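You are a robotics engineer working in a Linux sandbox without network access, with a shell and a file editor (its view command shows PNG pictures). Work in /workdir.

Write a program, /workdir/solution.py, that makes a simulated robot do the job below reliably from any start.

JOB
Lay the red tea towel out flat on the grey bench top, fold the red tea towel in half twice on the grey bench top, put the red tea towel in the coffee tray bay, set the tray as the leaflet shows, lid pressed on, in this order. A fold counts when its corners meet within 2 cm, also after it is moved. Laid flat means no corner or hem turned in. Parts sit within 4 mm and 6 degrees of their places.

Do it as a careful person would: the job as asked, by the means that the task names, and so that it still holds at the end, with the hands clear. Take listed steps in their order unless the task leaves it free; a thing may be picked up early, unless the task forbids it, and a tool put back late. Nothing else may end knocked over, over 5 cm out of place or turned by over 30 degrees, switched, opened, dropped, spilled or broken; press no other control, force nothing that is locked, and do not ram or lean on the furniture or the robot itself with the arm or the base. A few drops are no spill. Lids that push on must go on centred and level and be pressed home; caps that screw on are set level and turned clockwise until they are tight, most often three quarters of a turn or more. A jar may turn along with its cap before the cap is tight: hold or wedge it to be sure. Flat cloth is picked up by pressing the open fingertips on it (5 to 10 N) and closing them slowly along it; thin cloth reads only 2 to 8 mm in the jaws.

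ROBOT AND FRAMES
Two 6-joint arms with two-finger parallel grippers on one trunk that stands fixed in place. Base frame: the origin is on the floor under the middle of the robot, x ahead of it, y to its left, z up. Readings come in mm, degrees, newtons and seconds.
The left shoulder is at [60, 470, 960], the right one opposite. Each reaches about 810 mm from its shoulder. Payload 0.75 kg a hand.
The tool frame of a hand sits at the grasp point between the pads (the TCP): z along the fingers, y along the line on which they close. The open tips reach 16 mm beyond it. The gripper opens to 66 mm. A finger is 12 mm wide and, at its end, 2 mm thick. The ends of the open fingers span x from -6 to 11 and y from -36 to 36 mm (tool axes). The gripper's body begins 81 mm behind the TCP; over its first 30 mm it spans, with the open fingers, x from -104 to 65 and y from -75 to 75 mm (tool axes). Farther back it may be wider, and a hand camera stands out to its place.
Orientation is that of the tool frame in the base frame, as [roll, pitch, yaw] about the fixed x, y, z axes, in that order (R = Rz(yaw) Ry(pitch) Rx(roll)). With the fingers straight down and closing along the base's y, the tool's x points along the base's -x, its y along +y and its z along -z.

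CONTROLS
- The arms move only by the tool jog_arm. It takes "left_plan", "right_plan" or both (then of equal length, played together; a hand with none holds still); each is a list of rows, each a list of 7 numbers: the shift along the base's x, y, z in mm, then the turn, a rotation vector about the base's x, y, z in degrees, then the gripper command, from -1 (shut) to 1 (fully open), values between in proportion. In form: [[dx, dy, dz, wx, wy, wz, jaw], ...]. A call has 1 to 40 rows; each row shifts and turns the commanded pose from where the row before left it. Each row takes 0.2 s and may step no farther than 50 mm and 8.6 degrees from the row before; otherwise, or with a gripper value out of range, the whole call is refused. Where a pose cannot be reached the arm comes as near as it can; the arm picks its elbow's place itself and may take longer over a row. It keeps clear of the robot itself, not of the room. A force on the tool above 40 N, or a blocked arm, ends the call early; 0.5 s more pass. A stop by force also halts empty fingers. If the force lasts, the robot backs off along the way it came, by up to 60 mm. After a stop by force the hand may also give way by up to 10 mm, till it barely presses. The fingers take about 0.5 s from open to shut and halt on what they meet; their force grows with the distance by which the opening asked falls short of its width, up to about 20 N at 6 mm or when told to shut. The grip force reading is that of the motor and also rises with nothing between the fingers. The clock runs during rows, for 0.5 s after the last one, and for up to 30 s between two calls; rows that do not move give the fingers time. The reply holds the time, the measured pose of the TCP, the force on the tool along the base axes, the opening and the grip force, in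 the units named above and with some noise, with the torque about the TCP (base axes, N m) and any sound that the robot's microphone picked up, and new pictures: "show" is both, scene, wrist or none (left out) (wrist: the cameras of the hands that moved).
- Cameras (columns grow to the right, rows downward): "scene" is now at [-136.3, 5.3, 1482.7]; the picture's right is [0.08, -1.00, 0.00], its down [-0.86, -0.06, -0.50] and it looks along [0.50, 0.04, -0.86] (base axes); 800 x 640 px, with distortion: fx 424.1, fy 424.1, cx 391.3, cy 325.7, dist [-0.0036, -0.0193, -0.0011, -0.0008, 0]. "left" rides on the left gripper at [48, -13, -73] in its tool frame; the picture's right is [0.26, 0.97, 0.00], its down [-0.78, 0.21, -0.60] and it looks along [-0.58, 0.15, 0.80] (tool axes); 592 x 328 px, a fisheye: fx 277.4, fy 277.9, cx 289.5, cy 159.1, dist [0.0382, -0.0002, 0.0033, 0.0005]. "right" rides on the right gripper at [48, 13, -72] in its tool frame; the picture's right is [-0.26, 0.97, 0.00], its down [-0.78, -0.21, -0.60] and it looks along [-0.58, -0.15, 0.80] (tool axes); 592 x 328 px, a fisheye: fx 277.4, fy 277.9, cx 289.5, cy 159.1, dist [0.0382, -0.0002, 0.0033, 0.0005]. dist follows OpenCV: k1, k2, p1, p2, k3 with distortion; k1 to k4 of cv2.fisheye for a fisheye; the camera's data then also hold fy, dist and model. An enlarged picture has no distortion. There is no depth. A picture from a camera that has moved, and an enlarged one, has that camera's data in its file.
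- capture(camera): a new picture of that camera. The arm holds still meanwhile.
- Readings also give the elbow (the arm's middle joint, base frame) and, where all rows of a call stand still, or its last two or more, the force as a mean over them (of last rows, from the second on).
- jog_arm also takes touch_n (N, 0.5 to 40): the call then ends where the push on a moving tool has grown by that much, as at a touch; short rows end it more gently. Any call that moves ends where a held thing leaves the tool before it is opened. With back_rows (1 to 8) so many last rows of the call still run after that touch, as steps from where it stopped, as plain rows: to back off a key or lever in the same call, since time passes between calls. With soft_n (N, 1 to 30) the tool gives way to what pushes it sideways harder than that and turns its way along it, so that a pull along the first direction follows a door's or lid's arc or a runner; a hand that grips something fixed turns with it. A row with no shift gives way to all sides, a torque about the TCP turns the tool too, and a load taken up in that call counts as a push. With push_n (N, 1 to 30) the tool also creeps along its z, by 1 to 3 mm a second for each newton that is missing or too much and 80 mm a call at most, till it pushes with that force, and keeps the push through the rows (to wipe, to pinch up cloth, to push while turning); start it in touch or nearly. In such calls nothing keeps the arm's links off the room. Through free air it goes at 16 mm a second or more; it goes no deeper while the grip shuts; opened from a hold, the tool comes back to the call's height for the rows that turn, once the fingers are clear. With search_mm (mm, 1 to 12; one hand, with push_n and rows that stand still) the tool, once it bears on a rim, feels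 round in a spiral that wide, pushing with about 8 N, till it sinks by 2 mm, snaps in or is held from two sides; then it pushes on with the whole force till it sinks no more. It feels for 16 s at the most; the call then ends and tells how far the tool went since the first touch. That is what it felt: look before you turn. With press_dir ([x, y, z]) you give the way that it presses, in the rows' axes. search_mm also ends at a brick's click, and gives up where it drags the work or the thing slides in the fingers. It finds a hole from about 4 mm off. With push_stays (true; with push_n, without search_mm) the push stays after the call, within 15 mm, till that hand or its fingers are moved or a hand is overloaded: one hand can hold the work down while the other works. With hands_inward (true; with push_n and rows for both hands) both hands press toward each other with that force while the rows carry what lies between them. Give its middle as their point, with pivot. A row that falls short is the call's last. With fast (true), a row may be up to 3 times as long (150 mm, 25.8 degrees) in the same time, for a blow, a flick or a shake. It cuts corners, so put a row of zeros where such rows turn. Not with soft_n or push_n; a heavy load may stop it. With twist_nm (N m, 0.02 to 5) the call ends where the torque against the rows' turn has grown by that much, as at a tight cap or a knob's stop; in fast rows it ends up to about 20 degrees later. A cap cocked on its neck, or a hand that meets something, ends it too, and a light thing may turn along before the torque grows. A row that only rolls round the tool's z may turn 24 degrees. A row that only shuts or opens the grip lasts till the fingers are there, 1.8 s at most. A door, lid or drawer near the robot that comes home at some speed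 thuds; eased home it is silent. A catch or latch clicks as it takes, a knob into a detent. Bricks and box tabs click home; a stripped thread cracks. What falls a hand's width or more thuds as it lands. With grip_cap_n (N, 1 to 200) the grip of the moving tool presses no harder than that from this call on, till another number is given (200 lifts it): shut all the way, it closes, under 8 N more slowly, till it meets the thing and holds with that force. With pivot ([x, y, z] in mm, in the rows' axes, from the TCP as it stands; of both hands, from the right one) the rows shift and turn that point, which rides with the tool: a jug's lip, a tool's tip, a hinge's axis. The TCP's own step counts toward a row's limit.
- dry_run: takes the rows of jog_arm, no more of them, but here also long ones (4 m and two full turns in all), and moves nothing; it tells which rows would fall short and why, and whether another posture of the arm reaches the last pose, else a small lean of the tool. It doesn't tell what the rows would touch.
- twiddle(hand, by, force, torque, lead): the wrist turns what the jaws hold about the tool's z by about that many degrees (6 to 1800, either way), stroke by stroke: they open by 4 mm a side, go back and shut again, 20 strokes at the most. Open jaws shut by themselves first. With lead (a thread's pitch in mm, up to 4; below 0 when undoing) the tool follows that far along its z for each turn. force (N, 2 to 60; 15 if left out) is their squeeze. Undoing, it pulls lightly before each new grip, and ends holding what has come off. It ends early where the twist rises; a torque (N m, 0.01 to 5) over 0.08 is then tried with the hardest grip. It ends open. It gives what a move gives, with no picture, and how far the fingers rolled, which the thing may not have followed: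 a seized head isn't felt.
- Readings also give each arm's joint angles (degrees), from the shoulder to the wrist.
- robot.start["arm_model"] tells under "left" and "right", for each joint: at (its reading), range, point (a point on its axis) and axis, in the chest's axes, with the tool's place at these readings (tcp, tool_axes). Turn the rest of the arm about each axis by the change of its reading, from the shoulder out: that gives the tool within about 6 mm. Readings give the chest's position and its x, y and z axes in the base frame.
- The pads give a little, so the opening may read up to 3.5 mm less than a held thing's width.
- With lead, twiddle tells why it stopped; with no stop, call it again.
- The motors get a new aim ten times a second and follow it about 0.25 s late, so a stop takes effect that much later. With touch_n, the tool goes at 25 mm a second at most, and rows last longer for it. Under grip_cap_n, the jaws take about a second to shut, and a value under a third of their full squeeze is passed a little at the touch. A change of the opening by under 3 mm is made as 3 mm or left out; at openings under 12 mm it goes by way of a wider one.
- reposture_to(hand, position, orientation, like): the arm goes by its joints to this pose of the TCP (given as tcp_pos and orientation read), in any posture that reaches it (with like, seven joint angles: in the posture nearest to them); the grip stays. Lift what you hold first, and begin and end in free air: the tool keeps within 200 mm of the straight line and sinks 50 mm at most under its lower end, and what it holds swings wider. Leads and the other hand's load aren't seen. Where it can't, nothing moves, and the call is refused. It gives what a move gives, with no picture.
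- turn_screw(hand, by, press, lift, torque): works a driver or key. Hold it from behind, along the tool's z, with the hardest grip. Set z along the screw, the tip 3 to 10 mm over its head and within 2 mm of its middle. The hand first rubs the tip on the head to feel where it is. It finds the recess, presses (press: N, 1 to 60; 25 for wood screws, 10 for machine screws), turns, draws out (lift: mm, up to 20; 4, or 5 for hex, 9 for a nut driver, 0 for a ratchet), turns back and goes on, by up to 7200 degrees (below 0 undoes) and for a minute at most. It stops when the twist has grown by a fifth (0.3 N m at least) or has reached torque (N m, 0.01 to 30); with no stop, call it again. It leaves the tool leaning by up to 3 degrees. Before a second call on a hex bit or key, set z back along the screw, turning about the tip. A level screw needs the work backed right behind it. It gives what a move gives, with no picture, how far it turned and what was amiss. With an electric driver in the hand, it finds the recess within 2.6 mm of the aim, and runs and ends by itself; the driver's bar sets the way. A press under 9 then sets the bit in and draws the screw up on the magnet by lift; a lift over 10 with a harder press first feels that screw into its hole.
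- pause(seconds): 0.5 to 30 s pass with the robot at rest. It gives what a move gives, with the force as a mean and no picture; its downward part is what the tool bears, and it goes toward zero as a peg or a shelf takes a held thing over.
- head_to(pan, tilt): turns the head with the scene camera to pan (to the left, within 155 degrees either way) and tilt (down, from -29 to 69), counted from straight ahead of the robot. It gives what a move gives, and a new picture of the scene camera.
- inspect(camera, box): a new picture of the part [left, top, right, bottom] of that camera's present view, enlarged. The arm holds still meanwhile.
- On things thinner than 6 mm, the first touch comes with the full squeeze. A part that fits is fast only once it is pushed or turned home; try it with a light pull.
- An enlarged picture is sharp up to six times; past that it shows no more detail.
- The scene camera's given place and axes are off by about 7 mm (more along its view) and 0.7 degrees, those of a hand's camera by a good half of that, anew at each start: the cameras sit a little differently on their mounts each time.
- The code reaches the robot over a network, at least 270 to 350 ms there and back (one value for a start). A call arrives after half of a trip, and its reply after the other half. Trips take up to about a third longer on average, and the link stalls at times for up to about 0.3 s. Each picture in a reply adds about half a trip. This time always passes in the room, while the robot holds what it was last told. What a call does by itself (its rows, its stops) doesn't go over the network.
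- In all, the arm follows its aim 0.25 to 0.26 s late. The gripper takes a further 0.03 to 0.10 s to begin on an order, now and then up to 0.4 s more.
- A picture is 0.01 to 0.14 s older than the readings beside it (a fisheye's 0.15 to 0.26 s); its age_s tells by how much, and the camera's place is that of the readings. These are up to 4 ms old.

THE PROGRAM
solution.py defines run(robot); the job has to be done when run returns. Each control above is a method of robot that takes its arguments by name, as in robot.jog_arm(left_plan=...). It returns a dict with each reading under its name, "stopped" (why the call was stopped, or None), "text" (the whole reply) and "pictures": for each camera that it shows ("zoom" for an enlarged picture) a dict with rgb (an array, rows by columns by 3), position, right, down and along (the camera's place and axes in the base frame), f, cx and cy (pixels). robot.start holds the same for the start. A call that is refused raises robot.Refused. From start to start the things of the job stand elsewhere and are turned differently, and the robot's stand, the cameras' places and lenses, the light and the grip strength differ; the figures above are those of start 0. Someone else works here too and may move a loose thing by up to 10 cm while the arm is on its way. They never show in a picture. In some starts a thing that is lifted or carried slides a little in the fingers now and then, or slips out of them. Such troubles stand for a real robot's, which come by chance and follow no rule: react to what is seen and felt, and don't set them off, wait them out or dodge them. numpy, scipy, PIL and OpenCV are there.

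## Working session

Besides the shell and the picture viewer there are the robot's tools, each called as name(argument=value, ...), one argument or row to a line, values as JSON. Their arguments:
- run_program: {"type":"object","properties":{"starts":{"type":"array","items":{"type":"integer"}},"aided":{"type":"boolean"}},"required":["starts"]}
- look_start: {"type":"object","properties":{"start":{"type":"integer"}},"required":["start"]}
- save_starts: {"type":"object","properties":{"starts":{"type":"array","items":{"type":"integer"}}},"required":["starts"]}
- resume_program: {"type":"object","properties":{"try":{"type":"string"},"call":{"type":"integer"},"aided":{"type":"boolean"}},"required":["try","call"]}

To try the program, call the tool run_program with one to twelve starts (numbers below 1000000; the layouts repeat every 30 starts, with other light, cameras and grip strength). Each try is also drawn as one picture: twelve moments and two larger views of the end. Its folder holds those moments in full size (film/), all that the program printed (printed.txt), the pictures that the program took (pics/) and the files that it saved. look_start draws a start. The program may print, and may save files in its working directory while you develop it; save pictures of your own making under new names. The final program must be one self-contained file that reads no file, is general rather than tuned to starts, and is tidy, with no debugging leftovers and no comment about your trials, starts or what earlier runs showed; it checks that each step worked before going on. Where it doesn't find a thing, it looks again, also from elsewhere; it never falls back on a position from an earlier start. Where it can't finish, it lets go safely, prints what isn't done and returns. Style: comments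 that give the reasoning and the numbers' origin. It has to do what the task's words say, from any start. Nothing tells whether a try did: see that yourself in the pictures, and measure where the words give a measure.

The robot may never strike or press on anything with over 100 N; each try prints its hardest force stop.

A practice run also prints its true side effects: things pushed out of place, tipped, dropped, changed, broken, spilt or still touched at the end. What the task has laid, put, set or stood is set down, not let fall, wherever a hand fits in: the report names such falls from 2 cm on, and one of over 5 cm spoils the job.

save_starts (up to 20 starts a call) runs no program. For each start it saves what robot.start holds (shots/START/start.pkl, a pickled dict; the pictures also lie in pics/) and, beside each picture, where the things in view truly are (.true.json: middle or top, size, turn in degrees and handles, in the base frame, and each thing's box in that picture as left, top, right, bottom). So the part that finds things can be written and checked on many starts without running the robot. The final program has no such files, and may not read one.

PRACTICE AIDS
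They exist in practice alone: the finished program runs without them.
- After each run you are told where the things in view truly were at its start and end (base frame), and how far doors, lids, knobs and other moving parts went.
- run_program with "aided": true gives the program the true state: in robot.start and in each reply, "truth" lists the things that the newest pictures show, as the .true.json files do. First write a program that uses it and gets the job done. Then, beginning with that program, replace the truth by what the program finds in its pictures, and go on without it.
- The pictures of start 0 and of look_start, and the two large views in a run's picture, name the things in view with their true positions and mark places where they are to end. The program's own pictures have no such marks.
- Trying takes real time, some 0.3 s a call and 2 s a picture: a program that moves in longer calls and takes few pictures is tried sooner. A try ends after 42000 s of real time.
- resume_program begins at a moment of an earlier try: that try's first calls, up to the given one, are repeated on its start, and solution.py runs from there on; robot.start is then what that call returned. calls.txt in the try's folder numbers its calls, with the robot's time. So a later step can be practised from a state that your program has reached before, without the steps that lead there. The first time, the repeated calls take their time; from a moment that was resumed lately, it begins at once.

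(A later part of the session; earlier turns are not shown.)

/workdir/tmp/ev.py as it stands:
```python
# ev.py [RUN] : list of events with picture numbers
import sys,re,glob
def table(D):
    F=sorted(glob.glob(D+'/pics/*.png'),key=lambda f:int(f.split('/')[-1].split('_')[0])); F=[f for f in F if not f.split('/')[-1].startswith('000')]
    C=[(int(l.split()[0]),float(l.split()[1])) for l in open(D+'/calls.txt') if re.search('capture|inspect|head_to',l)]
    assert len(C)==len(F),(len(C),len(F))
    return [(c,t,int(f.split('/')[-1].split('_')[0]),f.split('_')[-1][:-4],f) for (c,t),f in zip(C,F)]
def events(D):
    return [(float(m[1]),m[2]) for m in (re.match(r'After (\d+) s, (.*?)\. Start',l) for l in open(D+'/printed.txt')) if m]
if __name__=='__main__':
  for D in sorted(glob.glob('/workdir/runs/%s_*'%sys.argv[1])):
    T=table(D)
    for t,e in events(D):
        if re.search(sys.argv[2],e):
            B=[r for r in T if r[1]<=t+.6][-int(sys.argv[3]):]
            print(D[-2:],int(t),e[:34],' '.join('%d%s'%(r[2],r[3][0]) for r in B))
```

```bash
cd /workdir; for s in 79 81 82 83 84 87 88 89 90; do echo "## $s"; awk '/HELD 2/{p=1} p{print} /FOLD2/{p=0}' runs/177_start$s/log.txt | grep -v "torque grew" | sed -E 's/ +/ /g' | cut -c1-150 | head -16; done; cat tmp/sh.py; cat dev/dbg.py
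```

```text
## 79
457 HELD 2
 HOLD r a11 d28 w 2.3 f 20 (1 5 28) (-7 2 29)
 end 0.54 [544.2 5.2] 32 guess off [13.9 39.7]
 aim [-13.3 -14.4] [-27.8 -14.1]
 aim [-13.3 -14.4] [-23.5 -11.4]
 aim [-14.2 -15. ] [-22.7 -10.9]
 aim [-14.2 -15. ] [-22.7 -10.9]
477 UV (-2 5 9) (-44 0 47) (-46 -6 46) (0 0 4) top 49 MAX 62
 479 left hand out of reach, approached as far as the arm can: row 1 (row 1: the arm can't take that pose from this posture; short by 0.0 mm and 
484 UV (-1 4 6) (-43 -46 45) (-45 -53 43) (0 0 1) top 47 MAX 81
490 UV (-1 4 7) (-50 -24 25) (-63 -31 14) (0 0 4) top 32 MAX 72
 piece [475.2 -50.2] 34 186 x 185 fill 0.894
492 FOLD2 t=950 UV (-1 4 7) (-50 -23 25) (-64 -29 14) (0 0 4) top 32 MAX 72
## 81
331 HELD 2
 HOLD r a11 d28 w 2.5 f 22 (15 0 19) (0 -3 31)
 end 0.40 [436.4 26.7] 46 guess off [-8.1 13.2]
 aim [4.9 2.3] [9.8 3.1]
 aim [5.6 3. ] [9.8 3.1]
 aim [4.9 2.3] [9.8 3.1]
 aim [4.9 2.3] [9.8 3.1]
351 UV (0 1 7) (-48 15 47) (-52 -0 49) (0 0 2) top 49 MAX 70
357 UV (-1 2 7) (-48 -16 46) (-52 -32 48) (0 0 2) top 48 MAX 77
363 UV (0 1 7) (-53 -21 7) (-71 -24 7) (0 0 2) top 21 MAX 76
 piece [391.7 -33.3] 42 181 x 180 fill 0.896
365 FOLD2 t=709 UV (-0 1 7) (-51 -25 7) (-69 -29 7) (0 0 2) top 21 MAX 76
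## 82
476 HELD 2
 HOLD r a11 d28 w 2.3 f 29 (17 5 9) (3 -4 24)
 end 0.42 [449.5 32.3] 48 guess off [-1.3 25.4]
 aim [-0.1 2.8] [3. 9.4]
 aim [0.5 3.6] [-0.3 5.6]
 aim [-0.1 2.8] [-0.3 5.6]
 aim [0.5 3.6] [-1. 4.9]
496 UV (-4 -1 5) (-31 22 42) (-42 3 42) (0 0 1) top 42 MAX 58
502 UV (-4 0 7) (-28 26 39) (-42 4 41) (0 0 1) top 41 MAX 58
508 UV (-3 0 3) (19 10 8) (6 -0 13) (0 0 1) top 26 MAX 25
 piece [400.3 -32.2] 50 202 x 162 fill 0.953
510 FOLD2 t=929 UV (-3 0 3) (19 10 8) (6 -0 13) (0 0 1) top 26 MAX 25
## 83
365 HELD 2
 HOLD r a11 d28 w 2.3 f 33 (-2 1 32) (-0 4 36)
 end 0.55 [470. -3.] 36 guess off [ 2.9 19.6]
 aim [-0.9 8. ] [-14.8 -3.5]
 aim [-0.1 8.6] [-12.4 -1.7]
 aim [-0.1 8.6] [-11.6 -1.1]
 aim [-0.1 8.6] [-10. 0.1]
385 UV (0 0 1) (-47 4 51) (-45 8 55) (-4 0 6) top 55 MAX 71
 387 left hand out of reach, approached as far as the arm can: row 1 (row 1: the arm can't take that pose from this posture; short by 0.0 mm and 
392 UV (0 0 1) (-48 -52 47) (-46 -48 51) (-3 -0 5) top 51 MAX 84
398 UV (0 0 1) (1 -44 2) (14 -67 1) (-2 0 3) top 29 MAX 69
 piece [419.5 -52. ] 38 216 x 206 fill 0.825
400 FOLD2 t=771 UV (0 0 1) (-1 -44 2) (12 -67 1) (-2 0 3) top 29 MAX 69
## 84
265 HELD 2
 HOLD r a11 d28 w 2.7 f 23 (-5 1 24) (-7 -3 26)
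 end 0.49 [470.7 20.6] 46 guess off [23.9 15.8]
 aim [-5.6 -8.5] [-0.7 -0.7]
 aim [-5.6 -8.5] [-2.8 -2.9]
 aim [-6.3 -9.2] [-2.8 -2.9]
 aim [-5.6 -8.5] [-3.5 -3.6]
285 UV (-46 4 45) (-7 -1 7) (0 0 1) (-49 -3 45) top 45 MAX 66
291 UV (-50 -2 44) (-7 0 6) (0 0 1) (-52 -5 44) top 44 MAX 68
297 UV (4 -2 5) (-6 -1 3) (0 0 1) (-6 -13 8) top 23 MAX 16
 piece [427.8 -51.6] 47 198 x 165 fill 0.958
299 FOLD2 t=589 UV (3 -2 5) (-6 -0 3) (0 0 1) (-7 -13 8) top 23 MAX 16
## 87
427 HELD 2
 HOLD r a11 d28 w 2.5 f 33 (8 -2 11) (0 -4 18)
 end 0.43 [471.5 22.5] 52 guess off [16. 28.2]
 aim [-1.1 -9.4] [ -0.3 -10. ]
 aim [ -2.9 -11.7] [ -3.4 -13.9]
 aim [ -4.2 -13.3] [ -4. -14.7]
 aim [ -4.8 -14.1] [ -5.3 -16.3]
447 UV (6 7 7) (-33 13 38) (-35 1 42) (0 0 1) top 42 MAX 54
453 UV (7 8 7) (-32 13 38) (-34 1 41) (0 0 1) top 41 MAX 53
459 UV (6 7 2) (11 -0 4) (6 -7 4) (0 0 1) top 18 MAX 14
 piece [408.2 -55.9] 46 200 x 162 fill 0.965
461 FOLD2 t=842 UV (5 8 2) (11 0 4) (6 -7 4) (0 0 1) top 18 MAX 14
## 88
452 HELD 2
 HOLD r a11 d28 w 2.7 f 31 (-17 -3 7) (14 9 14)
 end 0.50 [445.8 2.8] 47 guess off [-2.1 -0.8]
 aim [-15.5 18.6] [-7. 18.9]
 aim [-14.8 19.3] [-7.7 18.1]
 aim [-14.8 19.3] [-8.4 17.4]
 aim [-14.1 20. ] [-9.1 16.7]
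472 UV (-31 -4 23) (0 0 1) (6 3 2) (-29 18 47) top 47 MAX 59
478 UV (-30 -2 23) (0 0 1) (6 3 2) (-29 21 47) top 47 MAX 60
484 UV (-5 5 20) (0 0 1) (6 3 2) (24 11 1) top 30 MAX 35
 piece [407.2 -63.6] 40 200 x 160 fill 0.941
486 FOLD2 t=926 UV (-5 4 20) (0 0 1) (5 3 2) (22 14 1) top 30 MAX 35
## 89
442 HELD 2
 HOLD r a11 d28 w 2.6 f 23 (-10 -3 35) (-18 1 33)
 end 0.66 [448.8 24.7] 49 guess off [ 7.8 10.5]
 aim [-3.1 -6.6] [-12.1 1.3]
 aim [-5.7 -9.6] [-12.1 1.3]
 aim [ -6.4 -10.4] [-12.1 1.3]
 aim [ -7. -11.1] [-12.1 1.3]
462 UV (-40 -4 48) (0 0 1) (4 3 2) (-36 -15 47) top 48 MAX 64
468 UV (-40 -19 48) (0 0 1) (4 3 2) (-36 -30 46) top 48 MAX 68
474 UV (-1 -28 7) (0 0 1) (4 3 2) (2 -36 1) top 18 MAX 38
 piece [394. -48.1] 42 202 x 176 fill 0.922
476 FOLD2 t=911 UV (3 -28 7) (0 0 1) (4 3 2) (6 -35 1) top 18 MAX 38
## 90
283 HELD 2
 HOLD r a11 d28 w 3.6 f 7 (-23 -5 -2) (32 -3 33)
 end 0.42 [475.6 32.3] 30 guess off [ 18.8 -31.9]
 aim [ -5.9 -11.6] [10.1 2.5]
 aim [ -6.8 -12.1] [11.9 3.5]
 aim [ -7.6 -12.6] [11.9 3.5]
 aim [ -9.4 -13.6] [13.6 4.5]
303 UV (0 0 1) (-45 -18 12) (-47 11 65) (-3 4 3) top 65 MAX 80
309 UV (0 0 1) (-47 -25 11) (-75 -2 48) (-3 4 3) top 50 MAX 89
315 UV (0 0 1) (-36 -30 10) (-26 -18 17) (-3 3 3) top 48 MAX 48
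 piece [431.3 -15.1] 41 184 x 174 fill 0.918
317 FOLD2 t=618 UV (0 0 1) (-41 -23 10) (-29 -13 17) (-2 3 3) top 48 MAX 48
580 HELD 2
 HOLD r a11 d28 w 2.4 f 31 (4 -3 27) (2 -1 22)
 end 0.44 [476. 84.5] 44 guess off [18.1 21.6]
 aim [-12.9 -8.3] [-0.1 -5.7]
# sh.py RUN regex back(list of offsets from last picture at/before the log line) cols [from to]
import sys,re,glob,cv2,numpy as np
sys.path.insert(0,'/workdir/tmp')
from ev import table
run,rx,offs,cols=sys.argv[1],sys.argv[2],[int(x) for x in sys.argv[3].split(',')],int(sys.argv[4])
G=[]
for D in sorted(glob.glob('/workdir/runs/%s_*'%run)):
    T=table(D); last=0
    for l in open(D+'/log.txt'):
        m=re.match(r'(\d+) ',l)
        if m: last=int(m[1])
        if re.search(rx,l):
            i=max(k for k,r in enumerate(T) if r[0]<=last)
            if i+max(offs)<len(T): G.append([(D[-2:],T[i+o]) for o in offs])
if len(sys.argv)>5: G=[G[int(k)] for p in sys.argv[5].split(',') for k in range(int(p.split('-')[0]),min(len(G),int(p.split('-')[-1])+1))]
w=1600//cols; ims=[]
for g in G:
    for s,r in g:
        im=cv2.imread(r[4]); im=cv2.resize(im,(w,int(w*im.shape[0]/im.shape[1])),interpolation=cv2.INTER_AREA)
        cv2.putText(im,'%s:%d'%(s,r[2]),(3,14),0,.5,(0,255,255),1); ims.append(im)
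rows=[]
for i in range(0,len(ims),cols):
    r=ims[i:i+cols]; h=max(x.shape[0] for x in r); o=np.zeros((h,w*cols,3),np.uint8)
    for j,x in enumerate(r): o[:x.shape[0],j*w:(j+1)*w]=x
    rows.append(o)
cv2.imwrite('/workdir/tmp/m.png',np.vstack(rows)); print(len(G))
import pickle
np.set_printoptions(precision=1,suppress=True,linewidth=170)
_f=open('log.txt','w'); _n=[0]
def L(*a): print(*a,file=_f,flush=True)
_call=Bot.call
class Cut(Exception): pass
def _c(self,control,**k):
    if self.now['clock']>P.get('T',1e9): raise Cut()
    r=_call(self,control,**k); _n[0]+=1; _b[0]=self
    if r.get('stopped'): L('   STOP',_n[0],r['stopped'][:100])
    for l in r['text'].split('\n'):
        if 'sound' in l or 'short' in l: L('   ',_n[0],l[:140])
    for a in ('left','right'):
        q=self.now[a+'_joint angles']; bad=q[5]<0 or abs(q[4])>170
        if bad!=_flip.get(a,False): L('   FLIP',_n[0],a,q); _flip[a]=bad
    return r
_b=[0]; _flip={}; P={}; _t=[]
Bot.call=_c
def st(a,tag=''): L(_n[0],tag,a.bot.now['clock'],a.name[0],'p',a.p,'F',a.force,'w',a.width,a.bot.now[a.name+'_grasp_force'])
def towel(b):
    t=[x for x in b.now.get('truth',[]) if x['name']=='red tea towel']
    return t[0] if t else None
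def pt(b,tag=''):
    t=towel(b); L(_n[0],tag,'t=%.0f'%b.now['clock'],t and ' '.join('%d,%d,%d'%(c[0],c[1],c[2]-740) for c in t['own_corners'])+' top %d open %.2f'%(t['top_z']-740,t['lies_open']))
def corners(b): return np.array(towel(b)['own_corners'],float) if towel(b) else np.zeros((4,3))
def near(b,p):
    C=corners(b); return flat(C[np.argmin(np.hypot(*(C-p)[:,:2].T))])
def thing(b,n): return [x for x in b.now['truth'] if x['name']==n][0]
def look(b,tag,yc=-30):
    v=b.zoom(vec(430,yc,740),400); s=Spread(v); pt(b,tag)
    L('  area %.0f'%(s.area/1000),[(c.point[:2].astype(int).tolist(),int(c.angle),int(c.blunt)) for c in s.corners]); return s
_k=[0]
def dbg(im): _k[0]+=1; cv2.imwrite('dbg%03d.png'%_k[0],im)
def show(v,item,curves=None):
    im=v.rgb[...,::-1].copy()
    for c,col in ((curves,(255,0,255)),(item.shape.outline(item.pose[None],v.position),(0,255,0))):
        if c is not None:
            for p in v.pixel(c).reshape(-1,2):
                if abs(p).max()<2000: cv2.circle(im,tuple(int(x) for x in p*16),12,col,-1,cv2.LINE_AA,4)
    _k[0]+=1; cv2.imwrite('dbg%03d_%03d.jpg'%(_k[0],_n[0]),im)
def tr(b,item,goal):
    if 'truth' not in b.now: return
    T=[x for x in b.now['truth'] if x['name'] in('espresso cup','sugar pot','milk flask','sugar pot lid') and (x['name']=='sugar pot lid')==(item.kind=='lid')]; t=[x for x in b.now['truth'] if x['name']=='coffee tray']
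    if not T or not t: return
    c=(item.top+item.foot)/2; x=min(T,key=lambda x:dist(x['centre'],c)); rings=placed(RINGS,[*t[0]['centre'][:2],t[0]['yaw']+90]); ring=min(rings,key=lambda r:dist(r,goal.top))
    tt=vec(*x['centre'])-at_height(ring,(goal.top+goal.foot)[2]/2); L('      true',tt,x['foot_top_z'] if item.kind=='lid' and 'foot_top_z' in x else '','tilt',x['tilt'],'%.0f'%item.tilt,'ERR',c-(goal.top+goal.foot)/2-tt)
def drawn(v,curves):
    im=v.rgb[...,::-1].copy()
    for p in np.nan_to_num(v.pixel(curves).reshape(-1,2)):
        if abs(p).max()<2000: cv2.circle(im,tuple(int(x) for x in p*16),12,(255,0,255),-1,cv2.LINE_AA,4)
    return im
def pf(b,tag='',*_):
    if 'truth' not in b.now: return
    if not towel(b) or tag in('held','down'): b.call('capture',camera='scene')
    t=towel(b)
    if not t: return
    C=corners(b); D=np.linalg.norm(C[:,None]-C,axis=2); o=np.sort(D[np.triu_indices(4,1)])
    y=[x for x in b.now['truth'] if x['name']=='coffee tray bay']; K=np.array(t['corners'])[:,:2]
    L(_n[0],tag,'t=%.0f'%b.now['clock'],' '.join('%d,%d,%d'%(c[0],c[1],c[2]-740) for c in C),'top %d open %.2f'%(t['top_z']-740,t['lies_open']),'GAP',*(o[[0,1,5]].round() if o[5]<100 else o[:2].round()),*(['bay',K.min(0)-y[0]['top'][:2],K.max(0)-y[0]['top'][:2]] if y and tag[:3]=='BAY' else []))
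SITES={265.4:([440.4,52.2,.4],[659.6,-27.5,-.1],218,290,87,[422.7,589.3,-6.4],-4),361.8:([489.2,-104.4,-.5],[711,-187.1,-1.7],268,293,0,[482.7,426,-2.9],-4.7),
882.6:([413.8,-43.5,-.6],[632.9,-121.3,-2],236,290,0,[412.9,515,-.3],11.6),408.8:([460,7.6,.7],[699.3,-87.2,-.3],237,290,43,[451.4,569.9,-1.8],4.7),
247.8:([397.1,-154.1,.3],[623.6,-242.8,-1.2],222,284,-21,[425.7,380.8,5.8],2.2),266.9:([447.5,-96.9,-.2],[675.8,-194.1,-2.1],225,290,0,[448.7,450.3,-1.2],10)}
def resumed(b):
    b.call('head_to',pan=8,tilt=47); t=np.array(thing(b,'coffee tray')['centre'][:2])
    home,leaflet,edge,near,middle,tray,e=min(SITES.values(),key=lambda s:dist(s[5],t))
    s=Site.__new__(Site); s.bot=b; s.home,s.leaflet,s.tray=vec(*home),vec(*leaflet),vec(*tray); s.edge,s.near,s.middle,s.aside=edge,near,middle,home[1]+545
    b.scene_error[2]=e; return s
def crease(view,end,h,width,half):
    u=toward(h); M=sample(view,votes(view),grid(at_height(end-half*u,BENCH+2),u,toward(h+90),60,int(width/2))); n=M.shape[1]
    return np.array([half+60-int(np.argmin(M[:,k].sum(1).cumsum())) for k in (slice(n-45,n-15),slice(15,45))])
def held(a,hem):
    a.look()
    if not towel(a.bot): return
    C=corners(a.bot); C=C[np.linalg.norm(C-a.tips,axis=1)<70]; s=np.sign(a.R[:,1]@hem.inward)
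    L('     HOLD',a.name[0],'a%d d%d'%(hem.along,hem.depth),'w %.1f f %.0f'%(a.width,a.bot.now[a.name+'_grasp_force']),*['(%.0f %.0f %.0f)'%tuple((c-a.tips)@a.R*(1,s,-1)) for c in C])
def uv(b,h,tag=''):
    if not towel(b): return
    C=corners(b); z=C[:,2]-740; C=(C-C[np.argmin(z+1e-3*np.arange(4))])@about_z(h); D=np.linalg.norm(C[:,None]-C,axis=2)
    L(_n[0],tag,'UV',*['(%.0f %.0f %.0f)'%(c[0],c[1],k) for c,k in zip(C,z)],'top %d MAX %.0f'%(towel(b)['top_z']-740,D.max()))
def snap(b,tag,p,size=133):
    v=b.zoom(at_height(p,742),size); _k[0]+=1
    pickle.dump((v.__dict__,corners(b),p),open('snap%03d_%s.pkl'%(_k[0],tag),'wb')); return v
_rng=np.random.default_rng()
def draw(hems):
    if not P.get('scan') or not all(getattr(h,'near',0) for h in hems.values()): return 6,6
    for h in hems.values():
        h.along,h.depth,h.bias,h.sweep=[float(_rng.choice(c)) for c in ((22,33,44),(17,21,25),(-1.5,-.5,.5),(0,1))]; h.along+=h.extra
    return float(_rng.choice((5,10))),int(_rng.choice((2,6)))
def bites(b):
    C=corners(b)
    for a in (b.left,b.right):
        D=C[np.argsort(-a.side*C[:,1])[:2]]; D=D[np.argsort(D[:,2])]; L('   BITE',a.name[0],'%.0f'%(295-(a.tips[2]-D[0,2])),*['%.0f'%x for x in (D[1]-a.tips)*(1,a.side,1)],'%.0f'%np.linalg.norm(D[1]-D[0]))
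def checked(b,v,c,u,w,ends,gap):
    C=corners(b); C=C[np.argsort(np.linalg.norm(C-c,axis=1))]; C=C[:2] if dist(C[2],c)>300 else C; _k[0]+=1
    L(_n[0],'   CHECK %.0f true %.0f (%.0f %.0f z%.0f)'%(gap,np.linalg.norm(C[:,None]-C,axis=2).max(),np.ptp(C@u),np.ptp(C@w),np.ptp(C[:,2])),*['%d,%d'%e for e in ends])
    pickle.dump((v.__dict__,C,c,u,w),open('check%03d.pkl'%_n[0],'wb'))
```

```bash
cd /workdir; ls runs/177_start79/pics | grep png | awk -F_ '$1>=455 && $1<=493' | tr '\n' ' '
```

```text
463_scene.png 464_zoom.png 466_left.png 467_left.png 472_left.png 477_left.png 479_left.png 480_left.png 485_left.png 491_left.png 493_right.png 
```

```bash
cd /workdir; grep -n "479 left\|387 left" runs/177_start79/log.txt runs/177_start83/log.txt; ls runs/177_start79; sed -n 474,492p runs/177_start79/calls.txt | cut -c1-250; cat tmp/pp.py; cat tmp/ev.py | head -30
```

```text
runs/177_start79/log.txt:100:    479 left hand out of reach, approached as far as the arm can: row 1 (row 1: the arm can't take that pose from this posture; short by 0.0 mm and 
runs/177_start83/log.txt:77:    387 left hand out of reach, approached as far as the arm can: row 1 (row 1: the arm can't take that pose from this posture; short by 0.0 mm and 
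calls.txt
check411.pkl
check493.pkl
film
film.png
log.txt
pics
printed.txt
solution.py
474 918.1 s capture
475 918.6 s capture
476 920.2 s jog_arm
477 920.5 s inspect
478 922.0 s jog_arm
479 924.3 s jog_arm
480 925.3 s jog_arm
481 926.7 s pause
482 930.2 s jog_arm
483 930.5 s inspect
484 936.1 s jog_arm
485 938.2 s jog_arm
486 939.5 s jog_arm
487 940.9 s pause
488 944.3 s jog_arm
489 944.7 s inspect
490 950.5 s jog_arm
491 950.9 s capture
492 951.5 s inspect
# pp.py cols S:a-b[:kind] | S:n,n ...  (run 172 default or RUNsS)
import sys,glob,cv2,numpy as np
cols=int(sys.argv[1]); ims=[]
for a in sys.argv[2:]:
    s,r,*k=a.split(':'); run,s=s.split('s') if 's' in s else ('172',s)
    F=sorted(glob.glob('/workdir/runs/%s_start%s/pics/*.png'%(run,s)),key=lambda f:int(f.split('/')[-1].split('_')[0]))
    for f in F:
        n=int(f.split('/')[-1].split('_')[0])
        ok=any((int(p.split('-')[0])<=n<=int(p.split('-')[-1])) for p in r.split(','))
        if ok and (not k or any(x in f.split('/')[-1] for x in k[0].split(','))):
            im=cv2.imread(f); w=1500//cols; im=cv2.resize(im,(w,int(w*im.shape[0]/im.shape[1])),interpolation=cv2.INTER_AREA)
            cv2.putText(im,'%s:%d'%(s,n),(3,14),0,.5,(0,255,255),1); ims.append(im)
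rows=[]
for i in range(0,len(ims),cols):
    r=ims[i:i+cols]; h=max(x.shape[0] for x in r); o=np.zeros((h,1500//cols*cols,3),np.uint8)
    for j,x in enumerate(r): o[:x.shape[0],j*x.shape[1]:(j+1)*x.shape[1]]=x
    rows.append(o)
cv2.imwrite('/workdir/tmp/m.png',np.vstack(rows)); print(len(ims))
# ev.py [RUN] : list of events with picture numbers
import sys,re,glob
def table(D):
    F=sorted(glob.glob(D+'/pics/*.png'),key=lambda f:int(f.split('/')[-1].split('_')[0])); F=[f for f in F if not f.split('/')[-1].startswith('000')]
    C=[(int(l.split()[0]),float(l.split()[1])) for l in open(D+'/calls.txt') if re.search('capture|inspect|head_to',l)]
    assert len(C)==len(F),(len(C),len(F))
    return [(c,t,int(f.split('/')[-1].split('_')[0]),f.split('_')[-1][:-4],f) for (c,t),f in zip(C,F)]
def events(D):
    return [(float(m[1]),m[2]) for m in (re.match(r'After (\d+) s, (.*?)\. Start',l) for l in open(D+'/printed.txt')) if m]
if __name__=='__main__':
  for D in sorted(glob.glob('/workdir/runs/%s_*'%sys.argv[1])):
    T=table(D)
    for t,e in events(D):
        if re.search(sys.argv[2],e):
            B=[r for r in T if r[1]<=t+.6][-int(sys.argv[3]):]
            print(D[-2:],int(t),e[:34],' '.join('%d%s'%(r[2],r[3][0]) for r in B))
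```

```bash
cd /workdir; python3 tmp/sh.py 177 FOLD2 -4,-3,-2,0 4 0,1,3,7
```

```text
4
```

View /workdir/tmp/m.png

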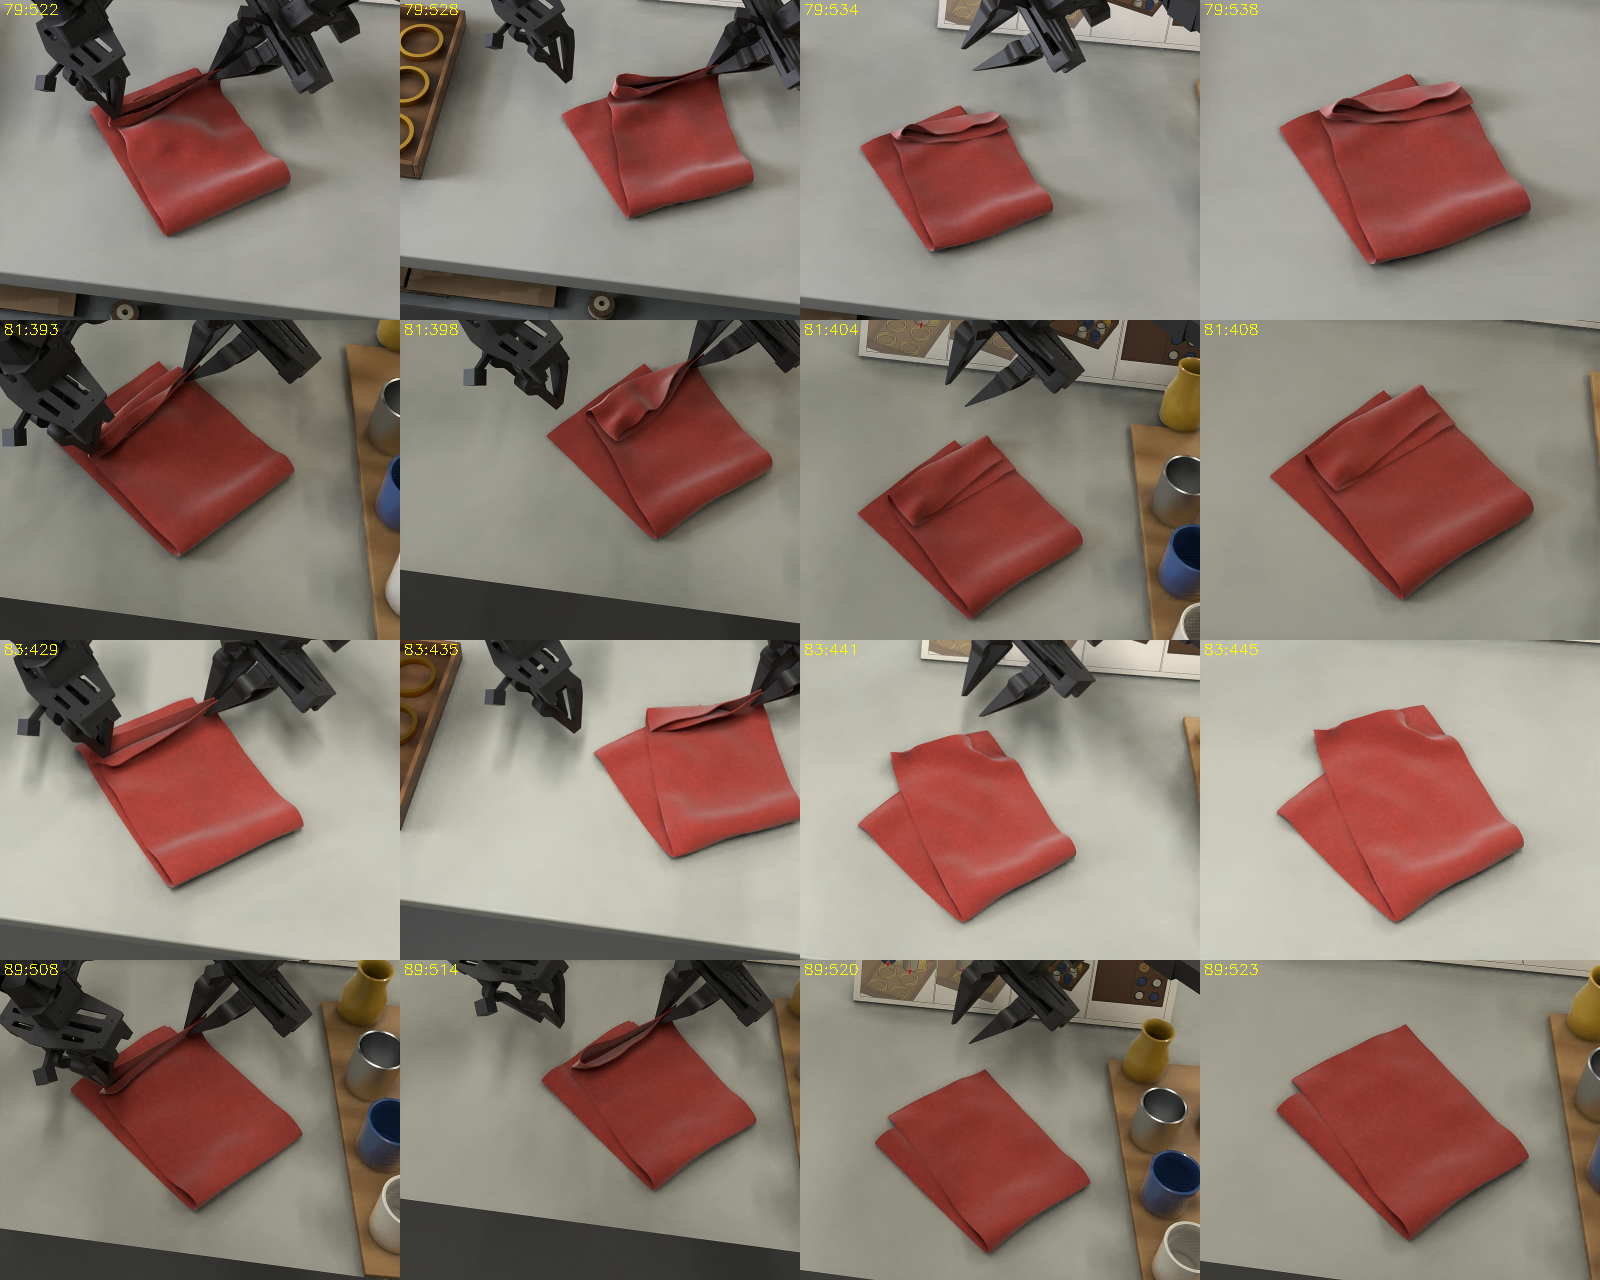

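```bash
cd /workdir; python3 tmp/sh.py 177 "HELD 2" 1 4; grep -h "scoop a" runs/177_*/log.txt | tr '\n' ';'
```

```text
11
457    scoop a14 w 2.3 f 20;331    scoop a14 w 2.5 f 24;476    scoop a14 w 2.3 f 29;365    scoop a14 w 2.3 f 33;265    scoop a14 w 2.7 f 23;288    scoop a14 w 2.8 f 5;427    scoop a14 w 2.5 f 33;452    scoop a14 w 2.7 f 31;442    scoop a14 w 2.6 f 23;271    scoop a14 w 1.9 f 31;283    scoop a14 w 3.6 f 7;580    scoop a14 w 2.4 f 31;
```

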